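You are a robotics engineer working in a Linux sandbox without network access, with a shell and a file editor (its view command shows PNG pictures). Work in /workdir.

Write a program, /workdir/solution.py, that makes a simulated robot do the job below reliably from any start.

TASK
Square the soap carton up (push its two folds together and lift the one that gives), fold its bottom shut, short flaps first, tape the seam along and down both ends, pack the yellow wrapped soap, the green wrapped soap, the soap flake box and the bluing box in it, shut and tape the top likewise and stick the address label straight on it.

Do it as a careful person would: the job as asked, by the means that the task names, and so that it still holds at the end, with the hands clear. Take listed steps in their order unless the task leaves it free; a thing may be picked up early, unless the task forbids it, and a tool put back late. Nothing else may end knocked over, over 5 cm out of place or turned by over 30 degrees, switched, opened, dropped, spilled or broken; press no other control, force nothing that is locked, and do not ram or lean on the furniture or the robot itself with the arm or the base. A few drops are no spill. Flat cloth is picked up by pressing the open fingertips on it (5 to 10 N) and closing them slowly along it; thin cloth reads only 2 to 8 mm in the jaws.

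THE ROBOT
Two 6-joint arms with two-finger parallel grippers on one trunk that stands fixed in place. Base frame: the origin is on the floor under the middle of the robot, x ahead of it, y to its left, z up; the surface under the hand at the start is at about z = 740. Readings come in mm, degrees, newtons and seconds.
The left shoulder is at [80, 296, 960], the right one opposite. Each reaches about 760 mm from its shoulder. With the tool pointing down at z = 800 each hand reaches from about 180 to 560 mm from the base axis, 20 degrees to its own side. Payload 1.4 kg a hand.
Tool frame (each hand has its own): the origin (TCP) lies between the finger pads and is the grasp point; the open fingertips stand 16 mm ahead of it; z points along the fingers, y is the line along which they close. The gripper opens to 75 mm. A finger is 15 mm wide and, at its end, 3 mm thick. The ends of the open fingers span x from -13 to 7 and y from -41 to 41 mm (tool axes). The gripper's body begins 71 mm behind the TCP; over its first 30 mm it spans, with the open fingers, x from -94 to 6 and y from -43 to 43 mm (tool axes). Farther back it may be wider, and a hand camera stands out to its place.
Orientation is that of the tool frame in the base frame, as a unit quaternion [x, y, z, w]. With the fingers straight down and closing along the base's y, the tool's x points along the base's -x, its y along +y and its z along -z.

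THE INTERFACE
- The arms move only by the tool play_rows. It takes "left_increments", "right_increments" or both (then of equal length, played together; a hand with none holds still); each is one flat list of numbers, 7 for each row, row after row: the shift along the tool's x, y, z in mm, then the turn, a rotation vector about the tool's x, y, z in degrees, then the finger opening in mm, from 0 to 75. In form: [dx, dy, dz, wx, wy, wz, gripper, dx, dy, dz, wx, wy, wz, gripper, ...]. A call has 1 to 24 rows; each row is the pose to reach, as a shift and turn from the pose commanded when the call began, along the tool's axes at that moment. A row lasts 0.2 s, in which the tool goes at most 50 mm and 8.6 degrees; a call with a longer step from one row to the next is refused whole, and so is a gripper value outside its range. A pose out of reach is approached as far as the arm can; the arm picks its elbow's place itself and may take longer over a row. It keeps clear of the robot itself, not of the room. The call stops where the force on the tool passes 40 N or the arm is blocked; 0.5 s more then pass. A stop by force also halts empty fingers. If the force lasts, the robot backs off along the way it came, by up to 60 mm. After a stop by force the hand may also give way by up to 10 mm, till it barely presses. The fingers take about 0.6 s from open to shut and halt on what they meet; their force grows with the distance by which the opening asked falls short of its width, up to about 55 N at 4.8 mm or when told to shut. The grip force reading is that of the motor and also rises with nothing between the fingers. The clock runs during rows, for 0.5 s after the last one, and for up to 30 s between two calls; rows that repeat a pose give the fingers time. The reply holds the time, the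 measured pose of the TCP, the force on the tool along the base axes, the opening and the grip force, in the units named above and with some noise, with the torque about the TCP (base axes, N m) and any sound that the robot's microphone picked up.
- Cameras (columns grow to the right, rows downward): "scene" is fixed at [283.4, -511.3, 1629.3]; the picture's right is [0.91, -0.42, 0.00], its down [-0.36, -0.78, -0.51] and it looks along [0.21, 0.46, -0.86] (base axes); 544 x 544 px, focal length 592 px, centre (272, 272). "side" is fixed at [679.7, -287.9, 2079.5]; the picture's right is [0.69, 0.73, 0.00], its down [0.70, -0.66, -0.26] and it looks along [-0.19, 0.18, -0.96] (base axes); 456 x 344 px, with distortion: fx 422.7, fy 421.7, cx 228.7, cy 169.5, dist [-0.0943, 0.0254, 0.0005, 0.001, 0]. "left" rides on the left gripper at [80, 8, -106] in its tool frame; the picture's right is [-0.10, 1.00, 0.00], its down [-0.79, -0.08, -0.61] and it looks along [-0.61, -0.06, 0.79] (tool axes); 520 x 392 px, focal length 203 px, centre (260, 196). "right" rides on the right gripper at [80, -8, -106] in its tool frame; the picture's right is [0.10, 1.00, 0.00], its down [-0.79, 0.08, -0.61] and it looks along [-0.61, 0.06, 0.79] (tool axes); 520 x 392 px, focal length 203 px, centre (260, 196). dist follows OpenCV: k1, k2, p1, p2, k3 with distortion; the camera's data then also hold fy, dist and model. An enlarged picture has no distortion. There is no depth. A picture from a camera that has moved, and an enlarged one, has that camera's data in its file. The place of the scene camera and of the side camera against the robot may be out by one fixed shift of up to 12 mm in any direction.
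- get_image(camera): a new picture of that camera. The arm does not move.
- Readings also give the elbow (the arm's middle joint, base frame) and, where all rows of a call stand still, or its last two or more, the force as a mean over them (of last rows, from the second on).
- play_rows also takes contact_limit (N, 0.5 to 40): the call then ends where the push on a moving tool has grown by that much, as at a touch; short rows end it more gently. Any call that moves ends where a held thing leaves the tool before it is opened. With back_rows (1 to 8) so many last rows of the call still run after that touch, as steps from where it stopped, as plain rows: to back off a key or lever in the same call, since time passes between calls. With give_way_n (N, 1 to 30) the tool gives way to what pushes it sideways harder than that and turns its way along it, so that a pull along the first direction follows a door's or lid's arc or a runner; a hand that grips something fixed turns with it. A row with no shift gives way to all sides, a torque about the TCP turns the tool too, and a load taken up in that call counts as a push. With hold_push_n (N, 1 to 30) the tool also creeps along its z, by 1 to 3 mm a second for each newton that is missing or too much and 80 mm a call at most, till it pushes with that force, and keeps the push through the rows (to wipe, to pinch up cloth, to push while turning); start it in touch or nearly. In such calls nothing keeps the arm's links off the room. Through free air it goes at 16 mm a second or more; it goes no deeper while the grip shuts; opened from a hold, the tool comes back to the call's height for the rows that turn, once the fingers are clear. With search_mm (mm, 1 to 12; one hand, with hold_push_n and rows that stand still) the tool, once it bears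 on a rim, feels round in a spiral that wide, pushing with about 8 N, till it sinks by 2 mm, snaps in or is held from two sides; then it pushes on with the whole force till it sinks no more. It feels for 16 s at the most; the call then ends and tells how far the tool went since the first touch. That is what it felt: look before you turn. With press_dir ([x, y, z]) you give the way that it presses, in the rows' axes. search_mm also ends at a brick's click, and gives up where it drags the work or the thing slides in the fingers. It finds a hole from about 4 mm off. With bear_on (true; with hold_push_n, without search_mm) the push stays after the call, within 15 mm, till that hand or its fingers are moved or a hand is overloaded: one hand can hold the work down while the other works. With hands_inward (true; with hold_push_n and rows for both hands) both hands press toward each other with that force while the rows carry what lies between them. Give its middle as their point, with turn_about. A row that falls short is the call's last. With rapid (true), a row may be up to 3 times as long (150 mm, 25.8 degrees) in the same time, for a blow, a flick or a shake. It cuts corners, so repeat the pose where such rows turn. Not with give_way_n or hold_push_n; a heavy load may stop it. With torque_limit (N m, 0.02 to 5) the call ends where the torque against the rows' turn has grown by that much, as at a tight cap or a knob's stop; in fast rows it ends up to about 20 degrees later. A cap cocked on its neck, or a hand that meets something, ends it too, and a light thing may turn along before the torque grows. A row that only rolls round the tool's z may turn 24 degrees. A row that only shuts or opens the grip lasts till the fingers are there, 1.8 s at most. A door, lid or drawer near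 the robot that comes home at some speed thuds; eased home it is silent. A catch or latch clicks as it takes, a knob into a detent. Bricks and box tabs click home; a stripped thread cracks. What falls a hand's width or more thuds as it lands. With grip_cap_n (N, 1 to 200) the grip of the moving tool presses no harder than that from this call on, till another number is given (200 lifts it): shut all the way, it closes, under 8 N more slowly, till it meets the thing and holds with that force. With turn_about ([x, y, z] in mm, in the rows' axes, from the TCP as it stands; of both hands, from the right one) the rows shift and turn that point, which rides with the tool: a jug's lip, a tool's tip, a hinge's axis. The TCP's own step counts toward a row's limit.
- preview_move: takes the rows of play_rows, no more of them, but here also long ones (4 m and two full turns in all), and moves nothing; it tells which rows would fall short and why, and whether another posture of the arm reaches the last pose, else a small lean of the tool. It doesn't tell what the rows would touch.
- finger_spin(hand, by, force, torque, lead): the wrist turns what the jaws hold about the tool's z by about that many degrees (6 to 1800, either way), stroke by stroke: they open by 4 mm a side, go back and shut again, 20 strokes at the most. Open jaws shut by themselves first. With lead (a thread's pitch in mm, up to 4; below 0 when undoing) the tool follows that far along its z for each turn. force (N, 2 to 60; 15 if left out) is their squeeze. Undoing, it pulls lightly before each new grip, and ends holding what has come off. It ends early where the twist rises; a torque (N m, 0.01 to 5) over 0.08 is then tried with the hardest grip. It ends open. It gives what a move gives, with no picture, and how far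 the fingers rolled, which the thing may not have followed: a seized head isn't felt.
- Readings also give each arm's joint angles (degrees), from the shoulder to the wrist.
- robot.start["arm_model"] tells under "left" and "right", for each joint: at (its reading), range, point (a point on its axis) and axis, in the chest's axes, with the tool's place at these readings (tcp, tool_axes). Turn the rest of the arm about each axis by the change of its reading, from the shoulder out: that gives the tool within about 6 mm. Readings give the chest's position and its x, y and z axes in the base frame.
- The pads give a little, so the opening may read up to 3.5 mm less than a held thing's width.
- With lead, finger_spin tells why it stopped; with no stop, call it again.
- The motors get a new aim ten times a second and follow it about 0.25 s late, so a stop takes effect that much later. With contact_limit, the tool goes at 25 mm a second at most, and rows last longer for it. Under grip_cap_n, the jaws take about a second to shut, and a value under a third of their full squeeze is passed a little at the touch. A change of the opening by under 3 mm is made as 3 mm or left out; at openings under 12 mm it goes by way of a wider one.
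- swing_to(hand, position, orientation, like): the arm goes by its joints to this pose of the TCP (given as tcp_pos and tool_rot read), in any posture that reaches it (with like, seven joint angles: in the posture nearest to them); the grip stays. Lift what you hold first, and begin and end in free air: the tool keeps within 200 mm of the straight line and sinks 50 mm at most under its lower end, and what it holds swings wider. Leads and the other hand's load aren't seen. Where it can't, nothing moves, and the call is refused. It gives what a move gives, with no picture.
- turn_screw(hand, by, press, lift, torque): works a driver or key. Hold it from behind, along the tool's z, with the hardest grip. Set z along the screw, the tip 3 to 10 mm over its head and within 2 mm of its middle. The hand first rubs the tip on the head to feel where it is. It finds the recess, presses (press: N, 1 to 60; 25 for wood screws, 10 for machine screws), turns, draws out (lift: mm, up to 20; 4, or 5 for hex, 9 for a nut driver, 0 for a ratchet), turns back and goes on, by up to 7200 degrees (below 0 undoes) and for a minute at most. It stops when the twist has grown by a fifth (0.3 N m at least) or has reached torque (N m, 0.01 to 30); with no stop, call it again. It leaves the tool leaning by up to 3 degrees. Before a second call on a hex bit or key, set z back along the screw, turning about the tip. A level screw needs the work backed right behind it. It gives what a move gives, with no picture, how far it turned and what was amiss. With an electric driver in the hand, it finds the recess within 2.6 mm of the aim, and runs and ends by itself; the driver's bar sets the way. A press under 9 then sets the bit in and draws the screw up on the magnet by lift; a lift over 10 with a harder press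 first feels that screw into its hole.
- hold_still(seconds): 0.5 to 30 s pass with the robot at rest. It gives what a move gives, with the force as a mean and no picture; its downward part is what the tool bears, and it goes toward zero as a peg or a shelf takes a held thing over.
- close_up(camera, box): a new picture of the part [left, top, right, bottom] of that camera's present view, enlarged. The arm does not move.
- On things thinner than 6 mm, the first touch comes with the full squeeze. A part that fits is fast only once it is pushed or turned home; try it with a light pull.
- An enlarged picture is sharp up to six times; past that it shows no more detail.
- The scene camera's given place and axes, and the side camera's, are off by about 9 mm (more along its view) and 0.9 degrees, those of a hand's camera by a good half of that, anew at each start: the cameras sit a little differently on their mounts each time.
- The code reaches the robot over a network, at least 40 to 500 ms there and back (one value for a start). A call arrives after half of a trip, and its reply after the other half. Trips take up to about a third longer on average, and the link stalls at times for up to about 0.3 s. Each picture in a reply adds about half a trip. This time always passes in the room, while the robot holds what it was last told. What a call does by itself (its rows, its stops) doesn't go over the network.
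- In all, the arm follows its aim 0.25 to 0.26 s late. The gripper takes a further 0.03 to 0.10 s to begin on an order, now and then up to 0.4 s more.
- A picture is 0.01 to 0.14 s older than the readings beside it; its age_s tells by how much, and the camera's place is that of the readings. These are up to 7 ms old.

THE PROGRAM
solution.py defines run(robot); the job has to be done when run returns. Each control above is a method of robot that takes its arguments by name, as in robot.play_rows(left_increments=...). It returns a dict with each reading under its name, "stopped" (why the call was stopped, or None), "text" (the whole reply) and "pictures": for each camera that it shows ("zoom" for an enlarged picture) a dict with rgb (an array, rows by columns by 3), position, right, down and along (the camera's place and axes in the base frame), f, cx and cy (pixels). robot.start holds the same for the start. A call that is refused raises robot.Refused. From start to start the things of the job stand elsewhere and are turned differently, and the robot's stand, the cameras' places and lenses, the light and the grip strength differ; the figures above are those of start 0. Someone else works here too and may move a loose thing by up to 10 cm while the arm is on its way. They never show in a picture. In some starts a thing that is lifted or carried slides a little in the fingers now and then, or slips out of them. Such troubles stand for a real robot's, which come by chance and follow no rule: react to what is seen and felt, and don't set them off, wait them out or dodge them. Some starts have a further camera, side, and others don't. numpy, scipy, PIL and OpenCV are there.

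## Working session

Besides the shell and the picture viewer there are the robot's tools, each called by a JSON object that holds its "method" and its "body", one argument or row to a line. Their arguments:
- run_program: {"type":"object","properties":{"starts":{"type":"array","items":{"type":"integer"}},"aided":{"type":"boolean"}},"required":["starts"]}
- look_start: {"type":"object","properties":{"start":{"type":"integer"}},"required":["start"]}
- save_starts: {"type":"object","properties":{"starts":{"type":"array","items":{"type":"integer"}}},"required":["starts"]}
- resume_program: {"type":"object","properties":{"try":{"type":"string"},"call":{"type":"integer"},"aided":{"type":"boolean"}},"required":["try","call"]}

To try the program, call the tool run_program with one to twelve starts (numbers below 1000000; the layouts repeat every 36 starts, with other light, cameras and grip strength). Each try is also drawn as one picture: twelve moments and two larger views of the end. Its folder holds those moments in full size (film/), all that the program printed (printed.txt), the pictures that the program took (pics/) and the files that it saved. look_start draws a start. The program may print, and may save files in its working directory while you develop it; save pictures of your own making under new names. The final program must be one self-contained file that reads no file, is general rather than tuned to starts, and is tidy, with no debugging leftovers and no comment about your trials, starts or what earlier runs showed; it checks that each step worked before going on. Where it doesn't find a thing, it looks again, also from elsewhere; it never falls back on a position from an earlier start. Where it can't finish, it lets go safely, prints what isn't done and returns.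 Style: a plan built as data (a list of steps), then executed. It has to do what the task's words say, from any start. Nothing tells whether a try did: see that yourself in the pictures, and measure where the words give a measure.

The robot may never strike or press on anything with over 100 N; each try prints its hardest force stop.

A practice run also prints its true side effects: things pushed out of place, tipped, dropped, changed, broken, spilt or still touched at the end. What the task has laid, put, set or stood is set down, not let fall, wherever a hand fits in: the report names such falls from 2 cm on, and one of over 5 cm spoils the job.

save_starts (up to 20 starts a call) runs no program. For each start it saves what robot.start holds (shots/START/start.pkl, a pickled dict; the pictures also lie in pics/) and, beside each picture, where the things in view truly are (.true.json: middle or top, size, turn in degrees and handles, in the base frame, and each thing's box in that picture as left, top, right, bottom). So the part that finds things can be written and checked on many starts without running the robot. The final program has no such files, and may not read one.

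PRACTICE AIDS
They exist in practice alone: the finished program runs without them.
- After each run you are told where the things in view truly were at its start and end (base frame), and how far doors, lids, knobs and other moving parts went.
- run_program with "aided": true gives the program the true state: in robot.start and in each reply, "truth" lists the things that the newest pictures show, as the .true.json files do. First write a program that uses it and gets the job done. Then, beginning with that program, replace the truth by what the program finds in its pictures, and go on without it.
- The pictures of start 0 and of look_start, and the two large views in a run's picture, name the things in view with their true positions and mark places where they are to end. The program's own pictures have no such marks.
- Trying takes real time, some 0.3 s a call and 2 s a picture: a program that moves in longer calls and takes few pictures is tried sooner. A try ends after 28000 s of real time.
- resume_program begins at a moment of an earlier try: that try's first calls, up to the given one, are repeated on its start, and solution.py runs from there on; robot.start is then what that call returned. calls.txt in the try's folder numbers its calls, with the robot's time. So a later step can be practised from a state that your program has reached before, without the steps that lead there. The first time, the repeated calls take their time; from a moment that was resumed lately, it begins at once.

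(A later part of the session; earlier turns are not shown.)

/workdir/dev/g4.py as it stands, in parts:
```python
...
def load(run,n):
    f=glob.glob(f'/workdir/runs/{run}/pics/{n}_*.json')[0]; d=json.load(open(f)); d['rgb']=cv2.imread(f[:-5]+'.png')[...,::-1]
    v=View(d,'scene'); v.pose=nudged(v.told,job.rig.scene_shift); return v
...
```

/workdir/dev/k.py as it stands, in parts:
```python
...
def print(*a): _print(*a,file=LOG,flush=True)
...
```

```bash
cd /workdir && cat src/o_tape.py src/p_label.py dev/dbg.py
```

```text
# ---------------------------------------------------------------- taping

FOR_TAPING = gun_grasp(178, 10, True)


def gun_strain(job, gun, grasp):
    lifted = gun.shifted(55 * UP)
    return worst([Stance({"right": p}, openings={"right": 52}) for p in (gun @ grasp, (gun @ grasp).backed(70), lifted @ grasp)],
                 job.obstacles("gun"))


def bearing(job, gun, force=(0, 0, 0)):
    """The pose to command so that the held gun stands at a pose, its roller pushing with a force."""
    grasp = job.holding["right"][1]
    pose = pushing("right", gun @ grasp, GUN_WEIGHT * UP, grasp.inv()(GUN_MIDDLE))
    return pushing("right", pose, force, grasp.inv().p)


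def take_gun(job, grasp):
    rig = job.rig
    for _ in range(3):
        expected = job.gun
        job.travel({"right": (expected @ grasp).backed(70)}, {"right": 52}, rest=2)
        pose = see_close(job, gun_model(), expected @ Pose(ROLL), 380, "right")
        job.gun = pose @ Pose(-ROLL) if pose else search(job, find_gun, "tape gun")
        if pose and np.dot(job.gun.gap(expected), (1, 2)) < 25:
            break
        if gun_strain(job, job.gun, grasp) > FEASIBLE:
            raise Trouble("the tape gun has been moved")
    else:
        raise Trouble("the tape gun does not stay in place")
    close_in(rig, "right", job.gun @ grasp, 42)
    rig.set_grip("right", 0, rest=4, grip_cap_n=200)
    if not 17 < rig.opening("right") < 26:
        raise Trouble("the fingers missed the tape gun's handle")
    along, _, height = job.gun.inv()(rig.pose("right").p)
    job.take_up("right", "gun", Pose((along, HANDLE_Y, height), grasp.R), GUN_BALLS)


def release_gun(job, gun):
    rig, pose = job.rig, gun @ job.holding["right"][1]
    rig.go("right", pose.shifted(-UP), step=10, rest=1)
    rig.set_grip("right", 52, may_stop=True)
    job.let_be("right", gun)
    rig.go("right", pose.backed(75), step=25)


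def lay_gun(job, gun):
    job.travel({"right": bearing(job, gun.shifted(50 * UP))})
    job.rig.go("right", bearing(job, gun.shifted(8 * UP)), step=12)
    release_gun(job, gun)


def shift_gun(job, goal):
    """Slides the gun on the table, held by its handle from the robot's side."""
    def stances(x):
        return [Stance({"right": (gun @ gun_grasp(*x, False)).backed(back)}, openings={"right": 52})
                for gun in (job.gun, goal) for back in (0, 70)]

    x, left = tune(stances, (228, 0), (5, 15), job.obstacles("gun"))
    log('  shift gun', x, round(left, 1), job.gun.gap(goal))  # DEV
    take_gun(job, gun_grasp(*x, False))
    grasp, middle = job.holding["right"][1], Pose(GUN_MIDDLE)
    way = [(job.gun @ middle).towards(goal @ middle, k) @ middle.inv() for k in np.linspace(0, 1, 6)]
    job.rig.go("right", *[(gun @ grasp).shifted(3 * UP) for gun in way], step=15, spin=6, rest=1)
    job.rig.settle("right", (goal @ grasp).shifted(UP), within=3, tries=2)
    release_gun(job, goal)


def handy_gun_pose(job, near):
    """The nearest pose in which the gun lies free and can be held as taping needs."""
    middle, others, best = Pose(GUN_MIDDLE), job.obstacles("gun") + working_zone(job.work), (np.inf, None)
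    changes = itertools.product(range(-80, 41, 20), range(-60, 141, 20), range(0, 61, 6))
    for cost, x, y, yaw in sorted((math.hypot(x, y) / 25 + yaw / 12, x, y, yaw) for x, y, yaw in changes):
        if cost > best[0]:
            break
        gun = (near @ middle @ Pose(R=rz(yaw))).shifted((x, y, 0)) @ middle.inv()
        if job.rig.room("right", gun @ FOR_TAPING) < 0 or not job.table.holds(gun([ROLL, (-225, HANDLE_Y, 0)]), 10).all():
            continue
        crowded = max(0, 15 - clearances(placed(gun, GUN_BALLS), others).min())
        best = min(best, (cost + gun_strain(job, gun, FOR_TAPING) + crowded, gun), key=lambda option: option[0])
    if not best[1]:
        raise Trouble("no place to take the tape gun from")
    return best[1]


def ready_gun(job):
    if gun_strain(job, job.gun, FOR_TAPING) > 9:
        shift_gun(job, handy_gun_pose(job, job.gun))


def return_gun(job):
    for _ in range(3):
        pose = see_close(job, gun_model(), job.gun @ Pose(ROLL), 380, "right")
        job.gun = pose @ Pose(-ROLL) if pose else search(job, find_gun, "tape gun")
        far, turned = (job.gun @ Pose(GUN_MIDDLE)).gap(job.gun_home @ Pose(GUN_MIDDLE))
        if far < 25 and turned < 15:
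            return
        shift_gun(job, job.gun_home)
    raise Trouble("the tape gun is not back in its place")


def far_hold(box, x, gap=0.0):
    """The closed left hand on the far flap, out of the gun's way."""
    return touching(leaning(box, *x[1:]), box((66, 105 * np.tanh(x[0] / 105), LONG_HINGE + BOARD / 2)), UP, gap)


def far_hold_plan(job):
    box = job.carton.pose
    guns = [gun_at(box, *place) for place in ((40, 12, 85), (123, 12, 46), (136, -56, 42), (165, -30, 46))]

    def stances(x):
        return [Stance({"left": far_hold(box, x), "right": gun @ FOR_TAPING}, carton_blocks(box, SHUT), {"right": 22},
                       placed(gun, GUN_BALLS)) for gun in guns]

    x, left = tune(stances, (60, 40, 40, -60), (60, 25, 25, 40), job.obstacles("carton", "gun"))
    log('  far hold', x, round(left, 1))  # DEV
    return functools.partial(far_hold, box, x)


def run_tape(job, across, hold):
    """Rolls the tape up the right end, along the seam and down the left end, and cuts it.
    The left hand keeps the flaps down: across the seam at first, then on the far flap."""
    rig, box, top, steep, low = job.rig, job.carton.pose, -3.0, 86, 42

    def gun(along, height, rise, push=0.0, press=0.0):
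        return bearing(job, gun_at(box, along, top + height, rise), box.R @ vec(0, push, -press))

    def roller():
        return (box.inv() @ rig.pose("right") @ job.holding["right"][1].inv()).p - (0, 0, LONG_HINGE + BOARD / 2)

    def holding(pose, push, press):
        return pushing("left", pose, box.R @ vec(0, push, -press))

    job.travel({"right": gun(-165, -45, steep)}, rest=1)
    dev_gun(job, 'ready')  # DEV
    rig.heard.clear()
    rig.go("right", gun(-160, -54, steep), gun(-140, -54, steep), step=15)
    rig.both([{"right": gun(-135, -54, steep, 6), "left": holding(across, -2.5, 12)}], step=10, rest=1)
    right_end = roller()[1]
    dev_gun(job, 'wall')  # DEV
    rig.go("right", gun(right_end, -18, steep, 6), step=10)
    rig.go("right", gun(right_end, 18, steep, 4.5), step=5)
    dev_gun(job, 'over')  # DEV
    rig.both([{"right": gun(right_end + 23, 24, steep), "left": holding(across, 0, 12)}], step=10)
    rig.go("right", gun(right_end + 25, 12, steep, 0.5, 5), step=8)
    dev_gun(job, 'down')  # DEV
    rig.go("right", gun(-25, 12, 90, 0.5, 5), step=14)
    top += roller()[2] - ROLLER
    dev_gun(job, 'mid')  # DEV
    rig.go("left", across.shifted(25 * UP), step=25)
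    job.travel({"left": hold(25)}, {"left": 0})
    rig.go("left", hold(), holding(hold(), 0, 9), step=12, rest=1)
    rig.go("right", gun(40, 12, 85, 0.5, 5), gun(112, 12, 48, 0.5, 5), step=14)
    dev_gun(job, 'end')  # DEV
    left_end = right_end + 2 * (HALF_LENGTH + BOARD / 2 + ROLLER) - 1
    rig.go("right", gun(left_end + 2, 12, low, 0.5, 4), step=5)
    dev_gun(job, 'drop')  # DEV
    rig.go("right", gun(left_end + 3, -7, low), step=8)
    rig.both([{"right": gun(left_end, -7, low, -5.5), "left": holding(hold(), 2, 9)}], step=8, rest=1)
    dev_gun(job, 'wall2')  # DEV
    rig.go("right", gun(left_end, -60, low, -5.5), step=10, rest=1)
    dev_gun(job, 'bottom')  # DEV
    whole = "rip" in rig.heard and "snap" not in rig.heard
    rig.both([{"right": gun(left_end + 14, -56, low), "left": holding(hold(), 0, 9)}], step=15)
    rig.go("left", hold(20), hold(20).shifted(box.R @ vec(45, 0, 45)), step=25)
    rig.go("right", gun(left_end + 45, 20, 52), gun(165, 65, 80), gun(60, 70, 90), step=25)
    dev_gun(job, 'cut')  # DEV
    return whole and "snap" in rig.heard


def tape(job):
    ready_gun(job)
    across, hold = press_flaps_shut(job), far_hold_plan(job)
    take_gun(job, FOR_TAPING)
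    rest = job.gun
    job.rig.go("right", bearing(job, rest.shifted(60 * UP)), step=20)
    taped = run_tape(job, across, hold)
    job.pressing = False
    lay_gun(job, rest)
    stand_back(job)
    see_carton(job, "far", "near")
    if not taped or min(job.carton.upper["far"], job.carton.upper["near"]) < 82:
        raise Trouble("the tape does not run the whole way")
    job.carton.upper = dict(SHUT)

# ---------------------------------------------------------------- the label

LABEL_PLACE = Pose((-40, 5, LONG_HINGE + BOARD / 2), rz(-90))


def label_grasp(tilt, depth=16):
    """The left hand on the label's free end, in the label's frame."""
    axes = tool_axes((cos(tilt), 0, -sin(tilt)), (0, 1, 0))
    return Pose(vec(depth - LABEL[0] / 2, 0, 0) - axes @ vec(0, 0, 16), axes)


def take_label(job):
    rig, grasp = job.rig, label_grasp(25)
    for _ in range(3):
        expected = job.feeder
        job.travel({"left": expected @ Pose((-55, 0, 18)) @ grasp}, {"left": 22}, rest=2)
        pose = see_close(job, label_model(), expected, 180, "left")
        job.feeder = pose or search(job, find_label, "label")
        if pose and np.dot(pose.gap(expected), (1, 1)) < 18:
            break
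    else:
        raise Trouble("the label does not stay in place")
    for back, step in ((25, 15), (0, 8)):
        pose = job.feeder @ Pose((-back, 0, 0)) @ grasp
        rig.go("left", pose, step=step, rest=1)
        rig.settle("left", pose)
    rig.set_grip("left", 0, rest=4, grip_cap_n=200)
    st(rig, 'label grip')  # DEV
    offset = job.feeder.inv()(rig.pose("left").p) - grasp.p
    rig.go("left", *[job.feeder @ Pose((-back, 0, up)) @ grasp for back, up in ((10, 10), (25, 25), (40, 45), (50, 80))], step=8)
    st(rig, 'label off')  # DEV
    if rig.opening("left") < 0.15:
        raise Trouble("the fingers missed the label")
    balls = np.array([(x, y, (-57 - x) / 3, 14) for x in (-20, 15, 48) for y in (-26, 0, 26)])
    job.take_up("left", "label", grasp.shifted(offset * (1, 1, 0)), balls)


def stick_label(job):
    """The left hand lays the label's far end on the carton, the right presses it on, and then all of it."""
    rig = job.rig
    if "left" not in job.holding:
        take_label(job)
    offset = Pose(job.holding["left"][1].p - label_grasp(25).p)

    def laying(tilt, forth, up):
        return job.carton.pose @ LABEL_PLACE @ Pose((forth, 0, up)) @ offset @ label_grasp(tilt)

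    def finger(along, gap=0.0, across=0.0):
        box = job.carton.pose
        return touching(leaning(box, -25, -22, -60), (box @ LABEL_PLACE)((along, across, 0)), UP, gap)

    def press(along, across=0.0):
        rig.go("right", finger(along, 20, across), finger(along, 0, across),
               pushing("right", finger(along, 0, across), -6 * UP), step=13, rest=2)

    approach(job, lambda: ({"left": laying(10, 8, 85), "right": finger(110, 60)}, None), {"right": 0})
    rig.go("left", laying(10, 8, 62), step=12, rest=1)
    rig.settle("left", laying(10, 8, 62), within=1)
    lag = Pose(rig.aim["left"].p - rig.pose("left").p)
    rig.go("left", *[lag @ laying(*place) for place in ((10, 7, 38), (20, 3, 22), (30, 0, 6))], step=7, rest=1)
    press(42)
    rig.set_grip("left", 14, rest=2, may_stop=True)
    job.let_be("left", None)
    rig.go("left", laying(30, -15, 6), step=5)
    rig.go("left", laying(30, -40, 8), laying(30, -75, 45), step=15)
    for along in (14, -14, -43):
        rig.go("right", rig.pose("right").shifted(10 * UP), step=14)
        press(along)
    rig.go("right", finger(-43, 30), finger(20, 80), step=20)


def check_label(job):
    stand_back(job)
    see_carton(job)
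    goal = job.carton.pose @ LABEL_PLACE
    model = Model([Block(Pose(), LABEL)], 10)
    model.add_spots("white", 1.0, np.linspace(-50, 50, 8), (-33, 33), [0.2])
    pose, match = best_fit(job.rig.look_at(goal.p, 260), model, [goal], 140, 32, 30)
    log('label on carton', goal.inv()(pose.p), goal.gap(pose), match)  # DEV
    if match < THING_MATCH or goal.gap(pose)[1] > 8:
        raise Trouble("the label does not lie straight on the carton")

# ---- dev helpers
import pickle, time
np.set_printoptions(linewidth=200, suppress=True, precision=1)
LOG = open('log.txt', 'w')
REC = []
import atexit; atexit.register(lambda: REC and pickle.dump(REC, open('rec.pkl', 'wb')))
def log(*a): print(*a, file=LOG, flush=True)
def st(rig, tag=''):
    for h in HANDS:
        P = rig.pose(h); Aim = rig.aim[h]
        log(' ', tag, h[0], 't=%.0f' % rig.reply['time_s'], 'p', P.p, 'err', P.p - Aim.p, turn_of(P.R @ Aim.R.T), 'F', rig.force(h), 'op', rig.opening(h), 'room %.0f' % rig.room(h, Aim), rig.reply['stopped'] or '')
def truth(rig, cam='scene', tag='', quiet=False):
    D = things(rig.robot.get_image(camera=cam))
    if not quiet:
        c = D.get('soap carton', {})
        log('TRUTH', tag, c.get('centre'), c.get('yaw'), c.get('tilt'), {''.join(w[0] for w in k.split()) if 'flap' in k else k: t['now'] for k, t in sorted(D.items()) if 'now' in t})
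    return D
def zoom(rig, X, size, cam='scene'):
    v = View(rig.robot.start['pictures'][cam], cam) if cam in rig.robot.start.get('pictures', {}) else rig.look(cam)
    u = v.project(X); r = size / 2 * v.f / np.linalg.norm(np.array(X) - v.pose.p); h, w = v.rgb.shape[:2]
    r = min(r, min(h, w) / 2); u = np.clip(u, r, [w - r, h - r])
    return rig.robot.close_up(camera=cam, box=[int(x) for x in (u[0] - r, u[1] - r, u[0] + r, u[1] + r)])
def dump(name, x): pickle.dump(x, open(name, 'wb'))
def plain(v): return dict(rgb=v.rgb, camera=v.camera, f=v.f, centre=v.centre, told=(v.told.p, v.told.R), pose=(v.pose.p, v.pose.R), free=v.free, joints=getattr(v, 'joints', None))
def unplain(d):
    v = View.__new__(View); v.__dict__.update(d); v.told = Pose(*d['told']); v.pose = Pose(*d['pose']); return v
def cal_from(x, rig):
    x = np.array(x)
    return dict(offsets={'left': x[:6], 'right': x[12:18]}, mounts={'left': nudged(rig.nominal_mounts['left'], x[6:12]), 'right': nudged(rig.nominal_mounts['right'], x[18:24])}, scene=x[24:30])
CAL={0:[-1.4, -0.46, -0.05, -1.85, -2.83, -2.9, -3.0, 1.21, -1.38, -0.13, -0.18, -0.0, 0.72, -0.78, -0.12, -3.34, 0.33, -4.19, 6.71, -1.41, -2.65, 0.43, -0.16, 0.05, -1.81, -10.08, 18.84, 0.26, 0.29, 0.59],
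9:[0.38, -0.94, 0.37, -1.96, 1.23, 0.87, 6.01, 0.67, -4.61, -0.06, -0.37, -0.25, 0.19, -0.71, 0.02, -1.29, 1.16, -0.73, -0.11, 5.57, -6.93, 0.11, 0.2, 0.24, 10.43, -8.74, 1.06, -0.35, -0.16, 0.19]}
def start_key(robot): return '%d_%d_%d' % tuple(np.round(10 * np.array(robot.start['pictures']['scene']['position']))) + '_%d' % round(10*robot.start['pictures']['scene']['f'])
def dev_rig(robot, n=None):
    import os
    rig = Rig(robot)
    if n is not None: rig.adopt(cal_from(CAL[n], rig)); return rig
    f = '/workdir/dev/cal/%s.pkl' % start_key(robot)
    if os.path.exists(f): rig.adopt(cal_from(pickle.load(open(f, 'rb')), rig)); return rig
    views, cal = survey(rig); log('calibrated', cal['good'], cal['x'][:30]); dump(f, cal['x'][:30]); dump('survey.pkl', [plain(v) for v in views])
    return rig
def things(reply):
    T = reply.get('truth') or []
    if isinstance(T, dict): T = T.get('things', T)
    D = {}
    for t in T:
        t = dict(t); name = t['name'].replace('soap carton ', '')
        if 'centre' in t: t['centre'] = np.round(MINE(t['centre']), 1).tolist()
        if name == 'wrapped soap' and name in D: name += ' 2'
        D.setdefault(name, t)
    return D
MINE = Pose((8.5, -3.3, 0), rz(0.55))
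def wall_angle(D):
    a = [t['now'] if 'back' not in k else 180 - t['now'] for k, t in D.items() if k.endswith('wall')]
    return a[0] if a else None
def true_carton(rig, cams=('right', 'scene', 'left'), tag=''):
    """frame of the front wall (x = tube axis toward top flaps, y toward left fold), on the table"""
    for cam in cams:
        D = truth(rig, cam, quiet=True)
        if 'soap carton' in D:
            c = D['soap carton']; a = wall_angle(D)
            log('  CARTON', tag, c['centre'], c['yaw'], c['tilt'], 'walls', a, {''.join(w[0] for w in k.split()): t['now'] for k, t in sorted(D.items()) if 'flap' in k and abs(t['now']) > 1})
            return Pose((*c['centre'][:2], 740), rz(c['yaw'] + 90)), a, D
    log('  CARTON not seen', tag, wall_angle(D)); return None, wall_angle(D), D
def true_box(rig, cams=('scene', 'right', 'left'), tag=''):
    """box frame: origin mid-tube, x toward the top flaps, y toward the left wall, z toward the back wall"""
    D = {}
    for cam in cams:
        for k, t in truth(rig, cam, quiet=True).items(): D.setdefault(k, t)
        K = box_of(D)
        if K is not None: break
    if K is None: log('  BOX not seen', tag); return None, D
    a = wall_angle(D)
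    log('  BOX', tag, K.p, 'top', np.round(K.R[:, 0] * 100), 'left', np.round(K.R[:, 1] * 100), 'walls', a, {''.join(w[0] for w in k.split()): t['now'] for k, t in sorted(D.items()) if 'flap' in k and abs(t['now']) > 1})
    return K, D
def box_of(D):
    us = [-np.array(t['axis']) for k, t in D.items() if k.endswith('wall')]
    sg = {'front bottom flap': 1, 'front top flap': -1, 'back bottom flap': -1, 'back top flap': 1}
    vs = [s * np.array(D[k]['axis']) for k, s in sg.items() if k in D]
    if not us or not vs: return None
    u = unit(np.mean(us, 0)); v = unit(np.mean(vs, 0)); v = unit(v - u * (u @ v)); R = np.column_stack([u, v, np.cross(u, v)])
    a = wall_angle(D); d = R @ vec(0, -cos(a), sin(a)); n = R @ vec(0, sin(a), cos(a)); w = R[:, 2]
    offs = {'soap carton': -85 * d - 1.75 * w, 'back wall': 85 * d + 1.75 * w, 'left wall': 120 * v + 1.75 * n, 'right wall': -120 * v - 1.75 * n}
    return Pose(np.mean([np.array(D[k]['centre']) - o for k, o in offs.items() if k in D], 0), R)
def best_of(options, score):
    s = [score(o) for o in options]; i = int(np.argmax(s)); log('  best', options[i], round(s[i], 1)); return options[i]
import os, glob, io
class _P(pickle.Pickler):
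    def persistent_id(self, o):
        if isinstance(o, type) and globals().get(o.__name__) is o and o.__name__ not in ('Rotation',): return ('c', o.__name__)
        if o is getattr(self, 'robot', 0): return ('r',)
class _U(pickle.Unpickler):
    def persistent_load(self, pid): return globals()[pid[1]] if pid[0] == 'c' else self.robot
def pdump(name, x, robot=0):
    with open(name, 'wb') as f:
        p = _P(f, 2); p.robot = robot; p.dump(x)
def pload(name, robot=None):
    u = _U(open(name, 'rb')); u.robot = robot; return u.load()
def checkpoint(job, name):
    rig = job.rig; rig.reply = rig.robot.hold_still(seconds=0.5); r = rig.reply
    key = '%.2f_%d_%d' % (r['time_s'], r['left_tcp_pos'][0], r['right_tcp_pos'][0])
    pdump('/workdir/dev/ck/%s.pkl' % key, (name, job), rig.robot); log('CHECKPOINT', name, 't=%.2f' % r['time_s'])
def restore(robot):
    r = robot.start
    if r['time_s'] < 1: return None, None
    def far(f):
        t, a, b = map(float, os.path.basename(f)[:-4].split('_'))
        return 5 * abs(t - r['time_s']) + abs(a - r['left_tcp_pos'][0]) + abs(b - r['right_tcp_pos'][0])
    f = min(glob.glob('/workdir/dev/ck/*.pkl'), key=far); name, job = pload(f, robot); log('RESTORED', name, f, round(far(f), 1))
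    job.rig.reply = r
    if not hasattr(job.rig,'held'): job.rig.held = {h: np.zeros((0, 4)) for h in HANDS}
    if not hasattr(job.rig,'unsure'): job.rig.unsure = set(HANDS)
    return name, job
class DevJob: pass
def dev_run(robot, steps):
    name, job = restore(robot)
    if job is None: job = DevJob(); job.rig = dev_rig(robot); job.scene = View(robot.start['pictures']['scene'], 'scene'); job.D0 = things(robot.start)
    names = [s.__name__ for s in steps]
    for s in steps[names.index(name) + 1 if name else 0:]:
        log('---', s.__name__); s(job); checkpoint(job, s.__name__)
def shot(job, X, size=420):
    v = job.scene; u = v.project(X); r = min(272, size / 2 * v.f / np.linalg.norm(np.array(X) - v.pose.p)); u = np.clip(u, r, 544 - r)
    return job.rig.robot.close_up(camera='scene', box=[int(x) for x in (u[0] - r, u[1] - r, u[0] + r, u[1] + r)])
def standing(K):
    y = K.R[:, 1] * np.sign(K.R[1, 1]); y = unit(y * (1, 1, 0)); return Pose(K.p, np.column_stack([np.cross(y, UP), y, UP]))
```

View /workdir/start0/pics/000_scene.png

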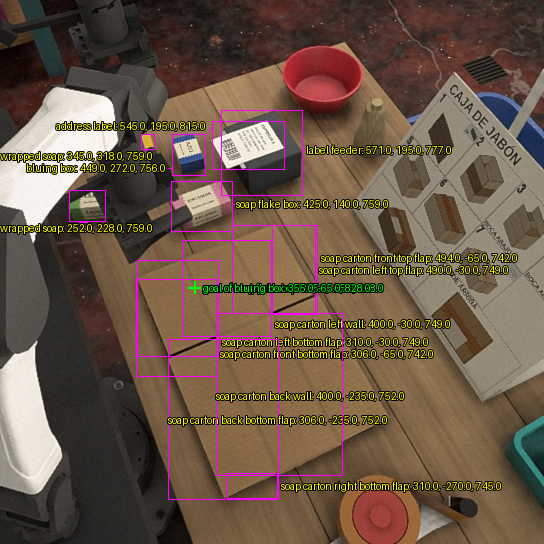

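```bash
cd /workdir && cat dev/lib.py dev/vlib.py dev/truth.py last; cat dev/v4.py | head -60; python3 - <<'E'
import json,glob
f=sorted(glob.glob('/workdir/shots/0/pics/*true.json')+glob.glob('/workdir/shots/0/*true.json'))
print(f)
d=json.load(open([x for x in f if 'scene' in x][0]))
T=d if isinstance(d,list) else d.get('things',d)
for t in T: print({k:v for k,v in t.items() if k not in('box',)})
E
```

```text
import glob, os
os.chdir('/workdir/dev')
for f in sorted(glob.glob('/workdir/src/[a-y]_*.py')) + ['/workdir/dev/dbg.py']:
    exec(compile(open(f).read(), f, 'exec'))
os.chdir('/workdir')
def log(*a): print(*a)
def save(img, name='t'): cv2.imwrite(f'/workdir/dev/{name}.png', img[..., ::-1])
def grid_of(ims, cols):
    h = max(i.shape[0] for i in ims); w = max(i.shape[1] for i in ims)
    ims = [np.pad(i, ((0, h - i.shape[0]), (0, w - i.shape[1]), (0, 0))) for i in ims]
    ims += [np.zeros_like(ims[0])] * (-len(ims) % cols)
    return np.vstack([np.hstack(ims[i:i + cols]) for i in range(0, len(ims), cols)])
class R0: offsets={h:np.zeros(6) for h in HANDS}
def why(stances,obstacles=[]):
    for i,s in enumerate(stances):
        for h,p in s.poses.items():
            q=inverse(h,p); B=hand_balls(h,p,s.openings.get(h,0),q)
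            c=clearances(B,s.work+[TABLE_TOP]); d=clearances(B,list(obstacles)+ROBOT); n=len(FINGER_BALLS)*2
            print('   ',i,h[0],np.round(q).astype(int),'finger %.0f body %.0f(%d) obst %.0f(%d)'%(c[20:n].min(),c[n:].min(),c[n:].argmin(),d.min(),d.argmin()-n),'strain %.1f'%strain(R0,s,list(obstacles)).max())
exec(open('/workdir/dev/lib.py').read())
import json
def survey_of(s):
    D=pickle.load(open(sorted(glob.glob(f'/workdir/runs/*_start{s}/survey.pkl'))[-1],'rb')); V=[unplain(v) for v in D['views']]
    T={}
    for L in [D['start']]+D['truth']:
        for t in (L.get('things') if isinstance(L,dict) else L) or []: T.setdefault((t['name'],tuple(t.get('centre',()))),t)
    return V,list(T.values())
STARTS=(19,30,32,23,29,4,15,31)
import json,glob
def truth(i):
    out=[];seen=set()
    for f in sorted(glob.glob(f'/workdir/shots/{i}/pics/*.true.json')):
        for t in json.load(open(f))['things']:
            k=(t['name'],tuple(t.get('centre',t.get('top',[]))))
            if k in seen: continue
            seen.add(k); out.append(t)
    return out
if __name__=='__main__':
    names=set()
    for i in range(36):
        T=truth(i)
        s=f'{i:2d} '
        for t in T: names.add(t['name'])
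        for n in ['soap carton','tape gun','label feeder','address label']:
            for t in T:
                if t['name']==n: s+=f"| {n[:6]} {t['centre']} {t['yaw']} {t['size'] if n!='label feeder' else ''}"
        print(s.replace('.0',''))
    print(names)
    for t in truth(3): 
        t.pop('box',0); print(t)
#!/bin/bash
# usage: last cols size pattern n [start]
cd /workdir; date +%T; R=$(ls -d runs/*_start${5:-*} | tail -1); echo $R; cut -c1-220 $R/log.txt | tail -${N:-60}
[ -n "$1" ] && python3 dev/tile.py $1 $2 $(ls $R/pics/*.png | grep -E "$3" | sort | tail -$4)
exit 0
exec(open('/workdir/dev/vlib.py').read())
def overlay(v,model,pose,size,out=300,screens=()):
    m=np.array(model.marks); m=m[~hidden(pose.inv()(v.pose.p),m[:,:3],model.blocks)]; c=v.project(pose(m[:,:3].mean(0))); r=size/2*v.f/np.linalg.norm(pose.p-v.pose.p); k=out/2/r
    im=cv2.warpAffine(v.rgb,np.array([[k,0,out/2-k*c[0]],[0,k,out/2-k*c[1]]]),(out,out),flags=cv2.INTER_CUBIC)
    for u,x in zip((v.project(pose(m[:,:3]))-c)*k+out/2,m):
        if abs(u).max()<2000: cv2.circle(im,tuple(int(round(a)) for a in u),1,(0,255,255) if x[6]<0 else (255,255,255) if x[7]>0 else (0,0,0),-1)
    return im
def prep(s):
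    V,T=survey_of(s)
    W=level_grid(np.arange(330,640,10.),np.arange(-450,300,10.),TABLE)
    for cam in ('left','right','scene'):
        c=np.median(np.vstack([chroma(v.sample(v.rgb,W))[v.sees(W)] for v in V if v.camera==cam]),0)-WOOD
        for v in V:
            if v.camera==cam: v.cast=c
    return V,T
def near(T,names,p):
    c=[t for t in T if t['name'] in names]
    return min(c,key=lambda t:np.linalg.norm(np.array(t['centre'])-p)) if c else None
def rep(tag,P,m,T,names,yaw0,per,t0):
    t=near(T,names,P.p); print('  %-8s m=%.2f'%(tag,m),P.p,'err',t and np.r_[P.p[:2]-t['centre'][:2],wrap(heading(P.R[:,0])-t['yaw']-yaw0,per)],'%.1fs'%(time.time()-t0))
if __name__=='__main__':
  ims=[]; maps=[]
  for s in STARTS:
    V,T=prep(s); t0=time.time(); tb=Table(V); print(s,tb.near,tb.left,'%.1f'%(time.time()-t0)); known=[]
    def show(model,P,size,n=1):
        vs=sorted(V,key=lambda v:-v.sees(P(np.array(model.marks)[None,:,:3])).mean()**3*v.f/np.linalg.norm(P.p-v.pose.p))
        ims.extend(overlay(v,model,P,size,230) for v in vs[:n])
    for name,(col,size) in GOODS.items():
        t0=time.time(); P,m=find_good(V,tb,name); rep(col,P,m,T,('wrapped soap','soap flake box','bluing box'),0,180,t0); known.append(Block(P,size))
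    t0=time.time(); P,m=find_label(V,tb); rep('label',P,m,T,('address label',),90,360,t0); known.append(Block(P@FEEDER.pose,FEEDER.size))
    t0=time.time(); P,m=find_gun(V,tb); rep('gun',P@Pose((-141.5,50.5,0)),m,T,('red tape gun',),0,360,t0); show(gun_model(),P@Pose(ROLL),360,2); known.append(Block(P@Pose((-141.5,50.5,0)),(307,125,58)))
    t0=time.time(); P,m=find_flat(V,tb); rep('flat',P@lying(Pose(),2).inv(),m,T,('soap carton',),90,360,t0)
    G=level_grid(np.arange(950,130,-3.),np.arange(520,-860,-3.),TABLE+5)
    S=np.array([np.where(v.sees(G)[...,None],v.sample(v.rgb,G).astype(np.float32),np.nan) for v in V]); im=np.nan_to_num(np.nanmedian(S,0)).astype(np.uint8)
    px=lambda p:(int((520-p[1])/3),int((950-p[0])/3))
    cv2.line(im,px((tb.near,tb.left)),px((tb.near,-900)),(0,255,0)); cv2.line(im,px((tb.near,tb.left)),px((900,tb.left)),(0,255,0))
    for b in known+tb.clutter(known): cv2.polylines(im,[np.array([px(p) for p in b.corners()[[0,2,6,4]]])],True,(0,255,255))
    maps.append(im)
  save(np.vstack([grid_of(ims,8),grid_of(maps,4)]))
['/workdir/shots/0/pics/000_left.true.json', '/workdir/shots/0/pics/000_right.true.json', '/workdir/shots/0/pics/000_scene.true.json', '/workdir/shots/0/pics/000_side.true.json']
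{'name': 'soap carton', 'centre': [400.0, -65.0, 742.0], 'size': [240.0, 101.0, 4.0], 'yaw': -90.0, 'tilt': 0, 'foot_top_z': [740.0, 743.0]}
{'name': 'wrapped soap', 'centre': [345.0, 318.0, 759.0], 'size': [95.0, 44.0, 38.0], 'yaw': -5.0, 'tilt': 0, 'foot_top_z': [740.0, 778.0]}
{'name': 'soap carton inside', 'top': [355.0, -65.0, 828.0], 'size': [228.0, 158.0], 'yaw': -90.0}
{'name': 'wrapped soap', 'centre': [252.0, 228.0, 759.0], 'size': [95.0, 44.0, 38.0], 'yaw': -19.0, 'tilt': 0, 'foot_top_z': [740.0, 778.0]}
{'name': 'soap flake box', 'centre': [425.0, 140.0, 759.0], 'size': [100.0, 52.0, 38.0], 'yaw': 0.0, 'tilt': 0, 'foot_top_z': [740.0, 778.0]}
{'name': 'bluing box', 'centre': [449.0, 272.0, 756.0], 'size': [70.0, 46.0, 32.0], 'yaw': -96.0, 'tilt': 0, 'foot_top_z': [740.0, 772.0]}
{'name': 'address label', 'centre': [545.0, 195.0, 815.0], 'size': [76.0, 114.0, 0.0], 'yaw': -90.0, 'tilt': 0, 'foot_top_z': [814.0, 816.0]}
{'name': 'soap carton left bottom flap', 'centre': [310.0, -30.0, 749.0], 'handles': [[275.0, -57.0, 750.0]], 'moves': 'turns', 'axis': [0.0, -1.0, 0.03], 'pivot': [353.0, -30.0, 749.0], 'now': 0.0, 'shut_open': [90.0, 0.0]}
{'name': 'soap carton front bottom flap', 'centre': [306.0, -65.0, 742.0], 'handles': [[271.0, -26.0, 742.0]], 'moves': 'turns', 'axis': [0.0, 1.0, 0.0], 'pivot': [349.0, -65.0, 742.0], 'now': 0.0, 'shut_open': [90.0, 0.0]}
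{'name': 'soap carton left wall', 'centre': [400.0, -30.0, 749.0], 'moves': 'turns', 'axis': [-1.0, 0.0, 0.0], 'pivot': [400.0, -115.0, 750.0], 'now': 2.0, 'shut_open': [90.0, 0.0]}
{'name': 'soap carton left top flap', 'centre': [490.0, -30.0, 749.0], 'handles': [[525.0, -30.0, 749.0]], 'moves': 'turns', 'axis': [0.0, 1.0, -0.03], 'pivot': [447.0, -30.0, 749.0], 'now': 0.0, 'shut_open': [90.0, 0.0]}
{'name': 'soap carton back bottom flap', 'centre': [306.0, -235.0, 752.0], 'handles': [[272.0, -274.0, 752.0]], 'moves': 'turns', 'axis': [0.0, -1.0, 0.0], 'pivot': [349.0, -235.0, 752.0], 'now': 0.0, 'shut_open': [90.0, 0.0]}
{'name': 'soap carton front top flap', 'centre': [494.0, -65.0, 742.0], 'handles': [[529.0, -65.0, 742.0]], 'moves': 'turns', 'axis': [0.0, -1.0, 0.0], 'pivot': [451.0, -65.0, 742.0], 'now': 0.0, 'shut_open': [90.0, 0.0]}
{'name': 'soap carton back wall', 'centre': [400.0, -235.0, 752.0], 'moves': 'turns', 'axis': [-1.0, 0.0, 0.0], 'pivot': [400.0, -355.0, 750.0], 'now': 178.0, 'shut_open': [90.0, 0.0]}
{'name': 'soap carton right bottom flap', 'centre': [310.0, -270.0, 745.0], 'handles': [[275.0, -243.0, 744.0]], 'moves': 'turns', 'axis': [0.0, 1.0, -0.03], 'pivot': [353.0, -270.0, 745.0], 'now': -0.0, 'shut_open': [90.0, 0.0]}
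{'name': 'label feeder', 'centre': [571.0, 195.0, 777.0], 'size': [120.0, 118.0, 75.0], 'yaw': -90.0, 'tilt': 0, 'foot_top_z': [740.0, 815.0]}
```

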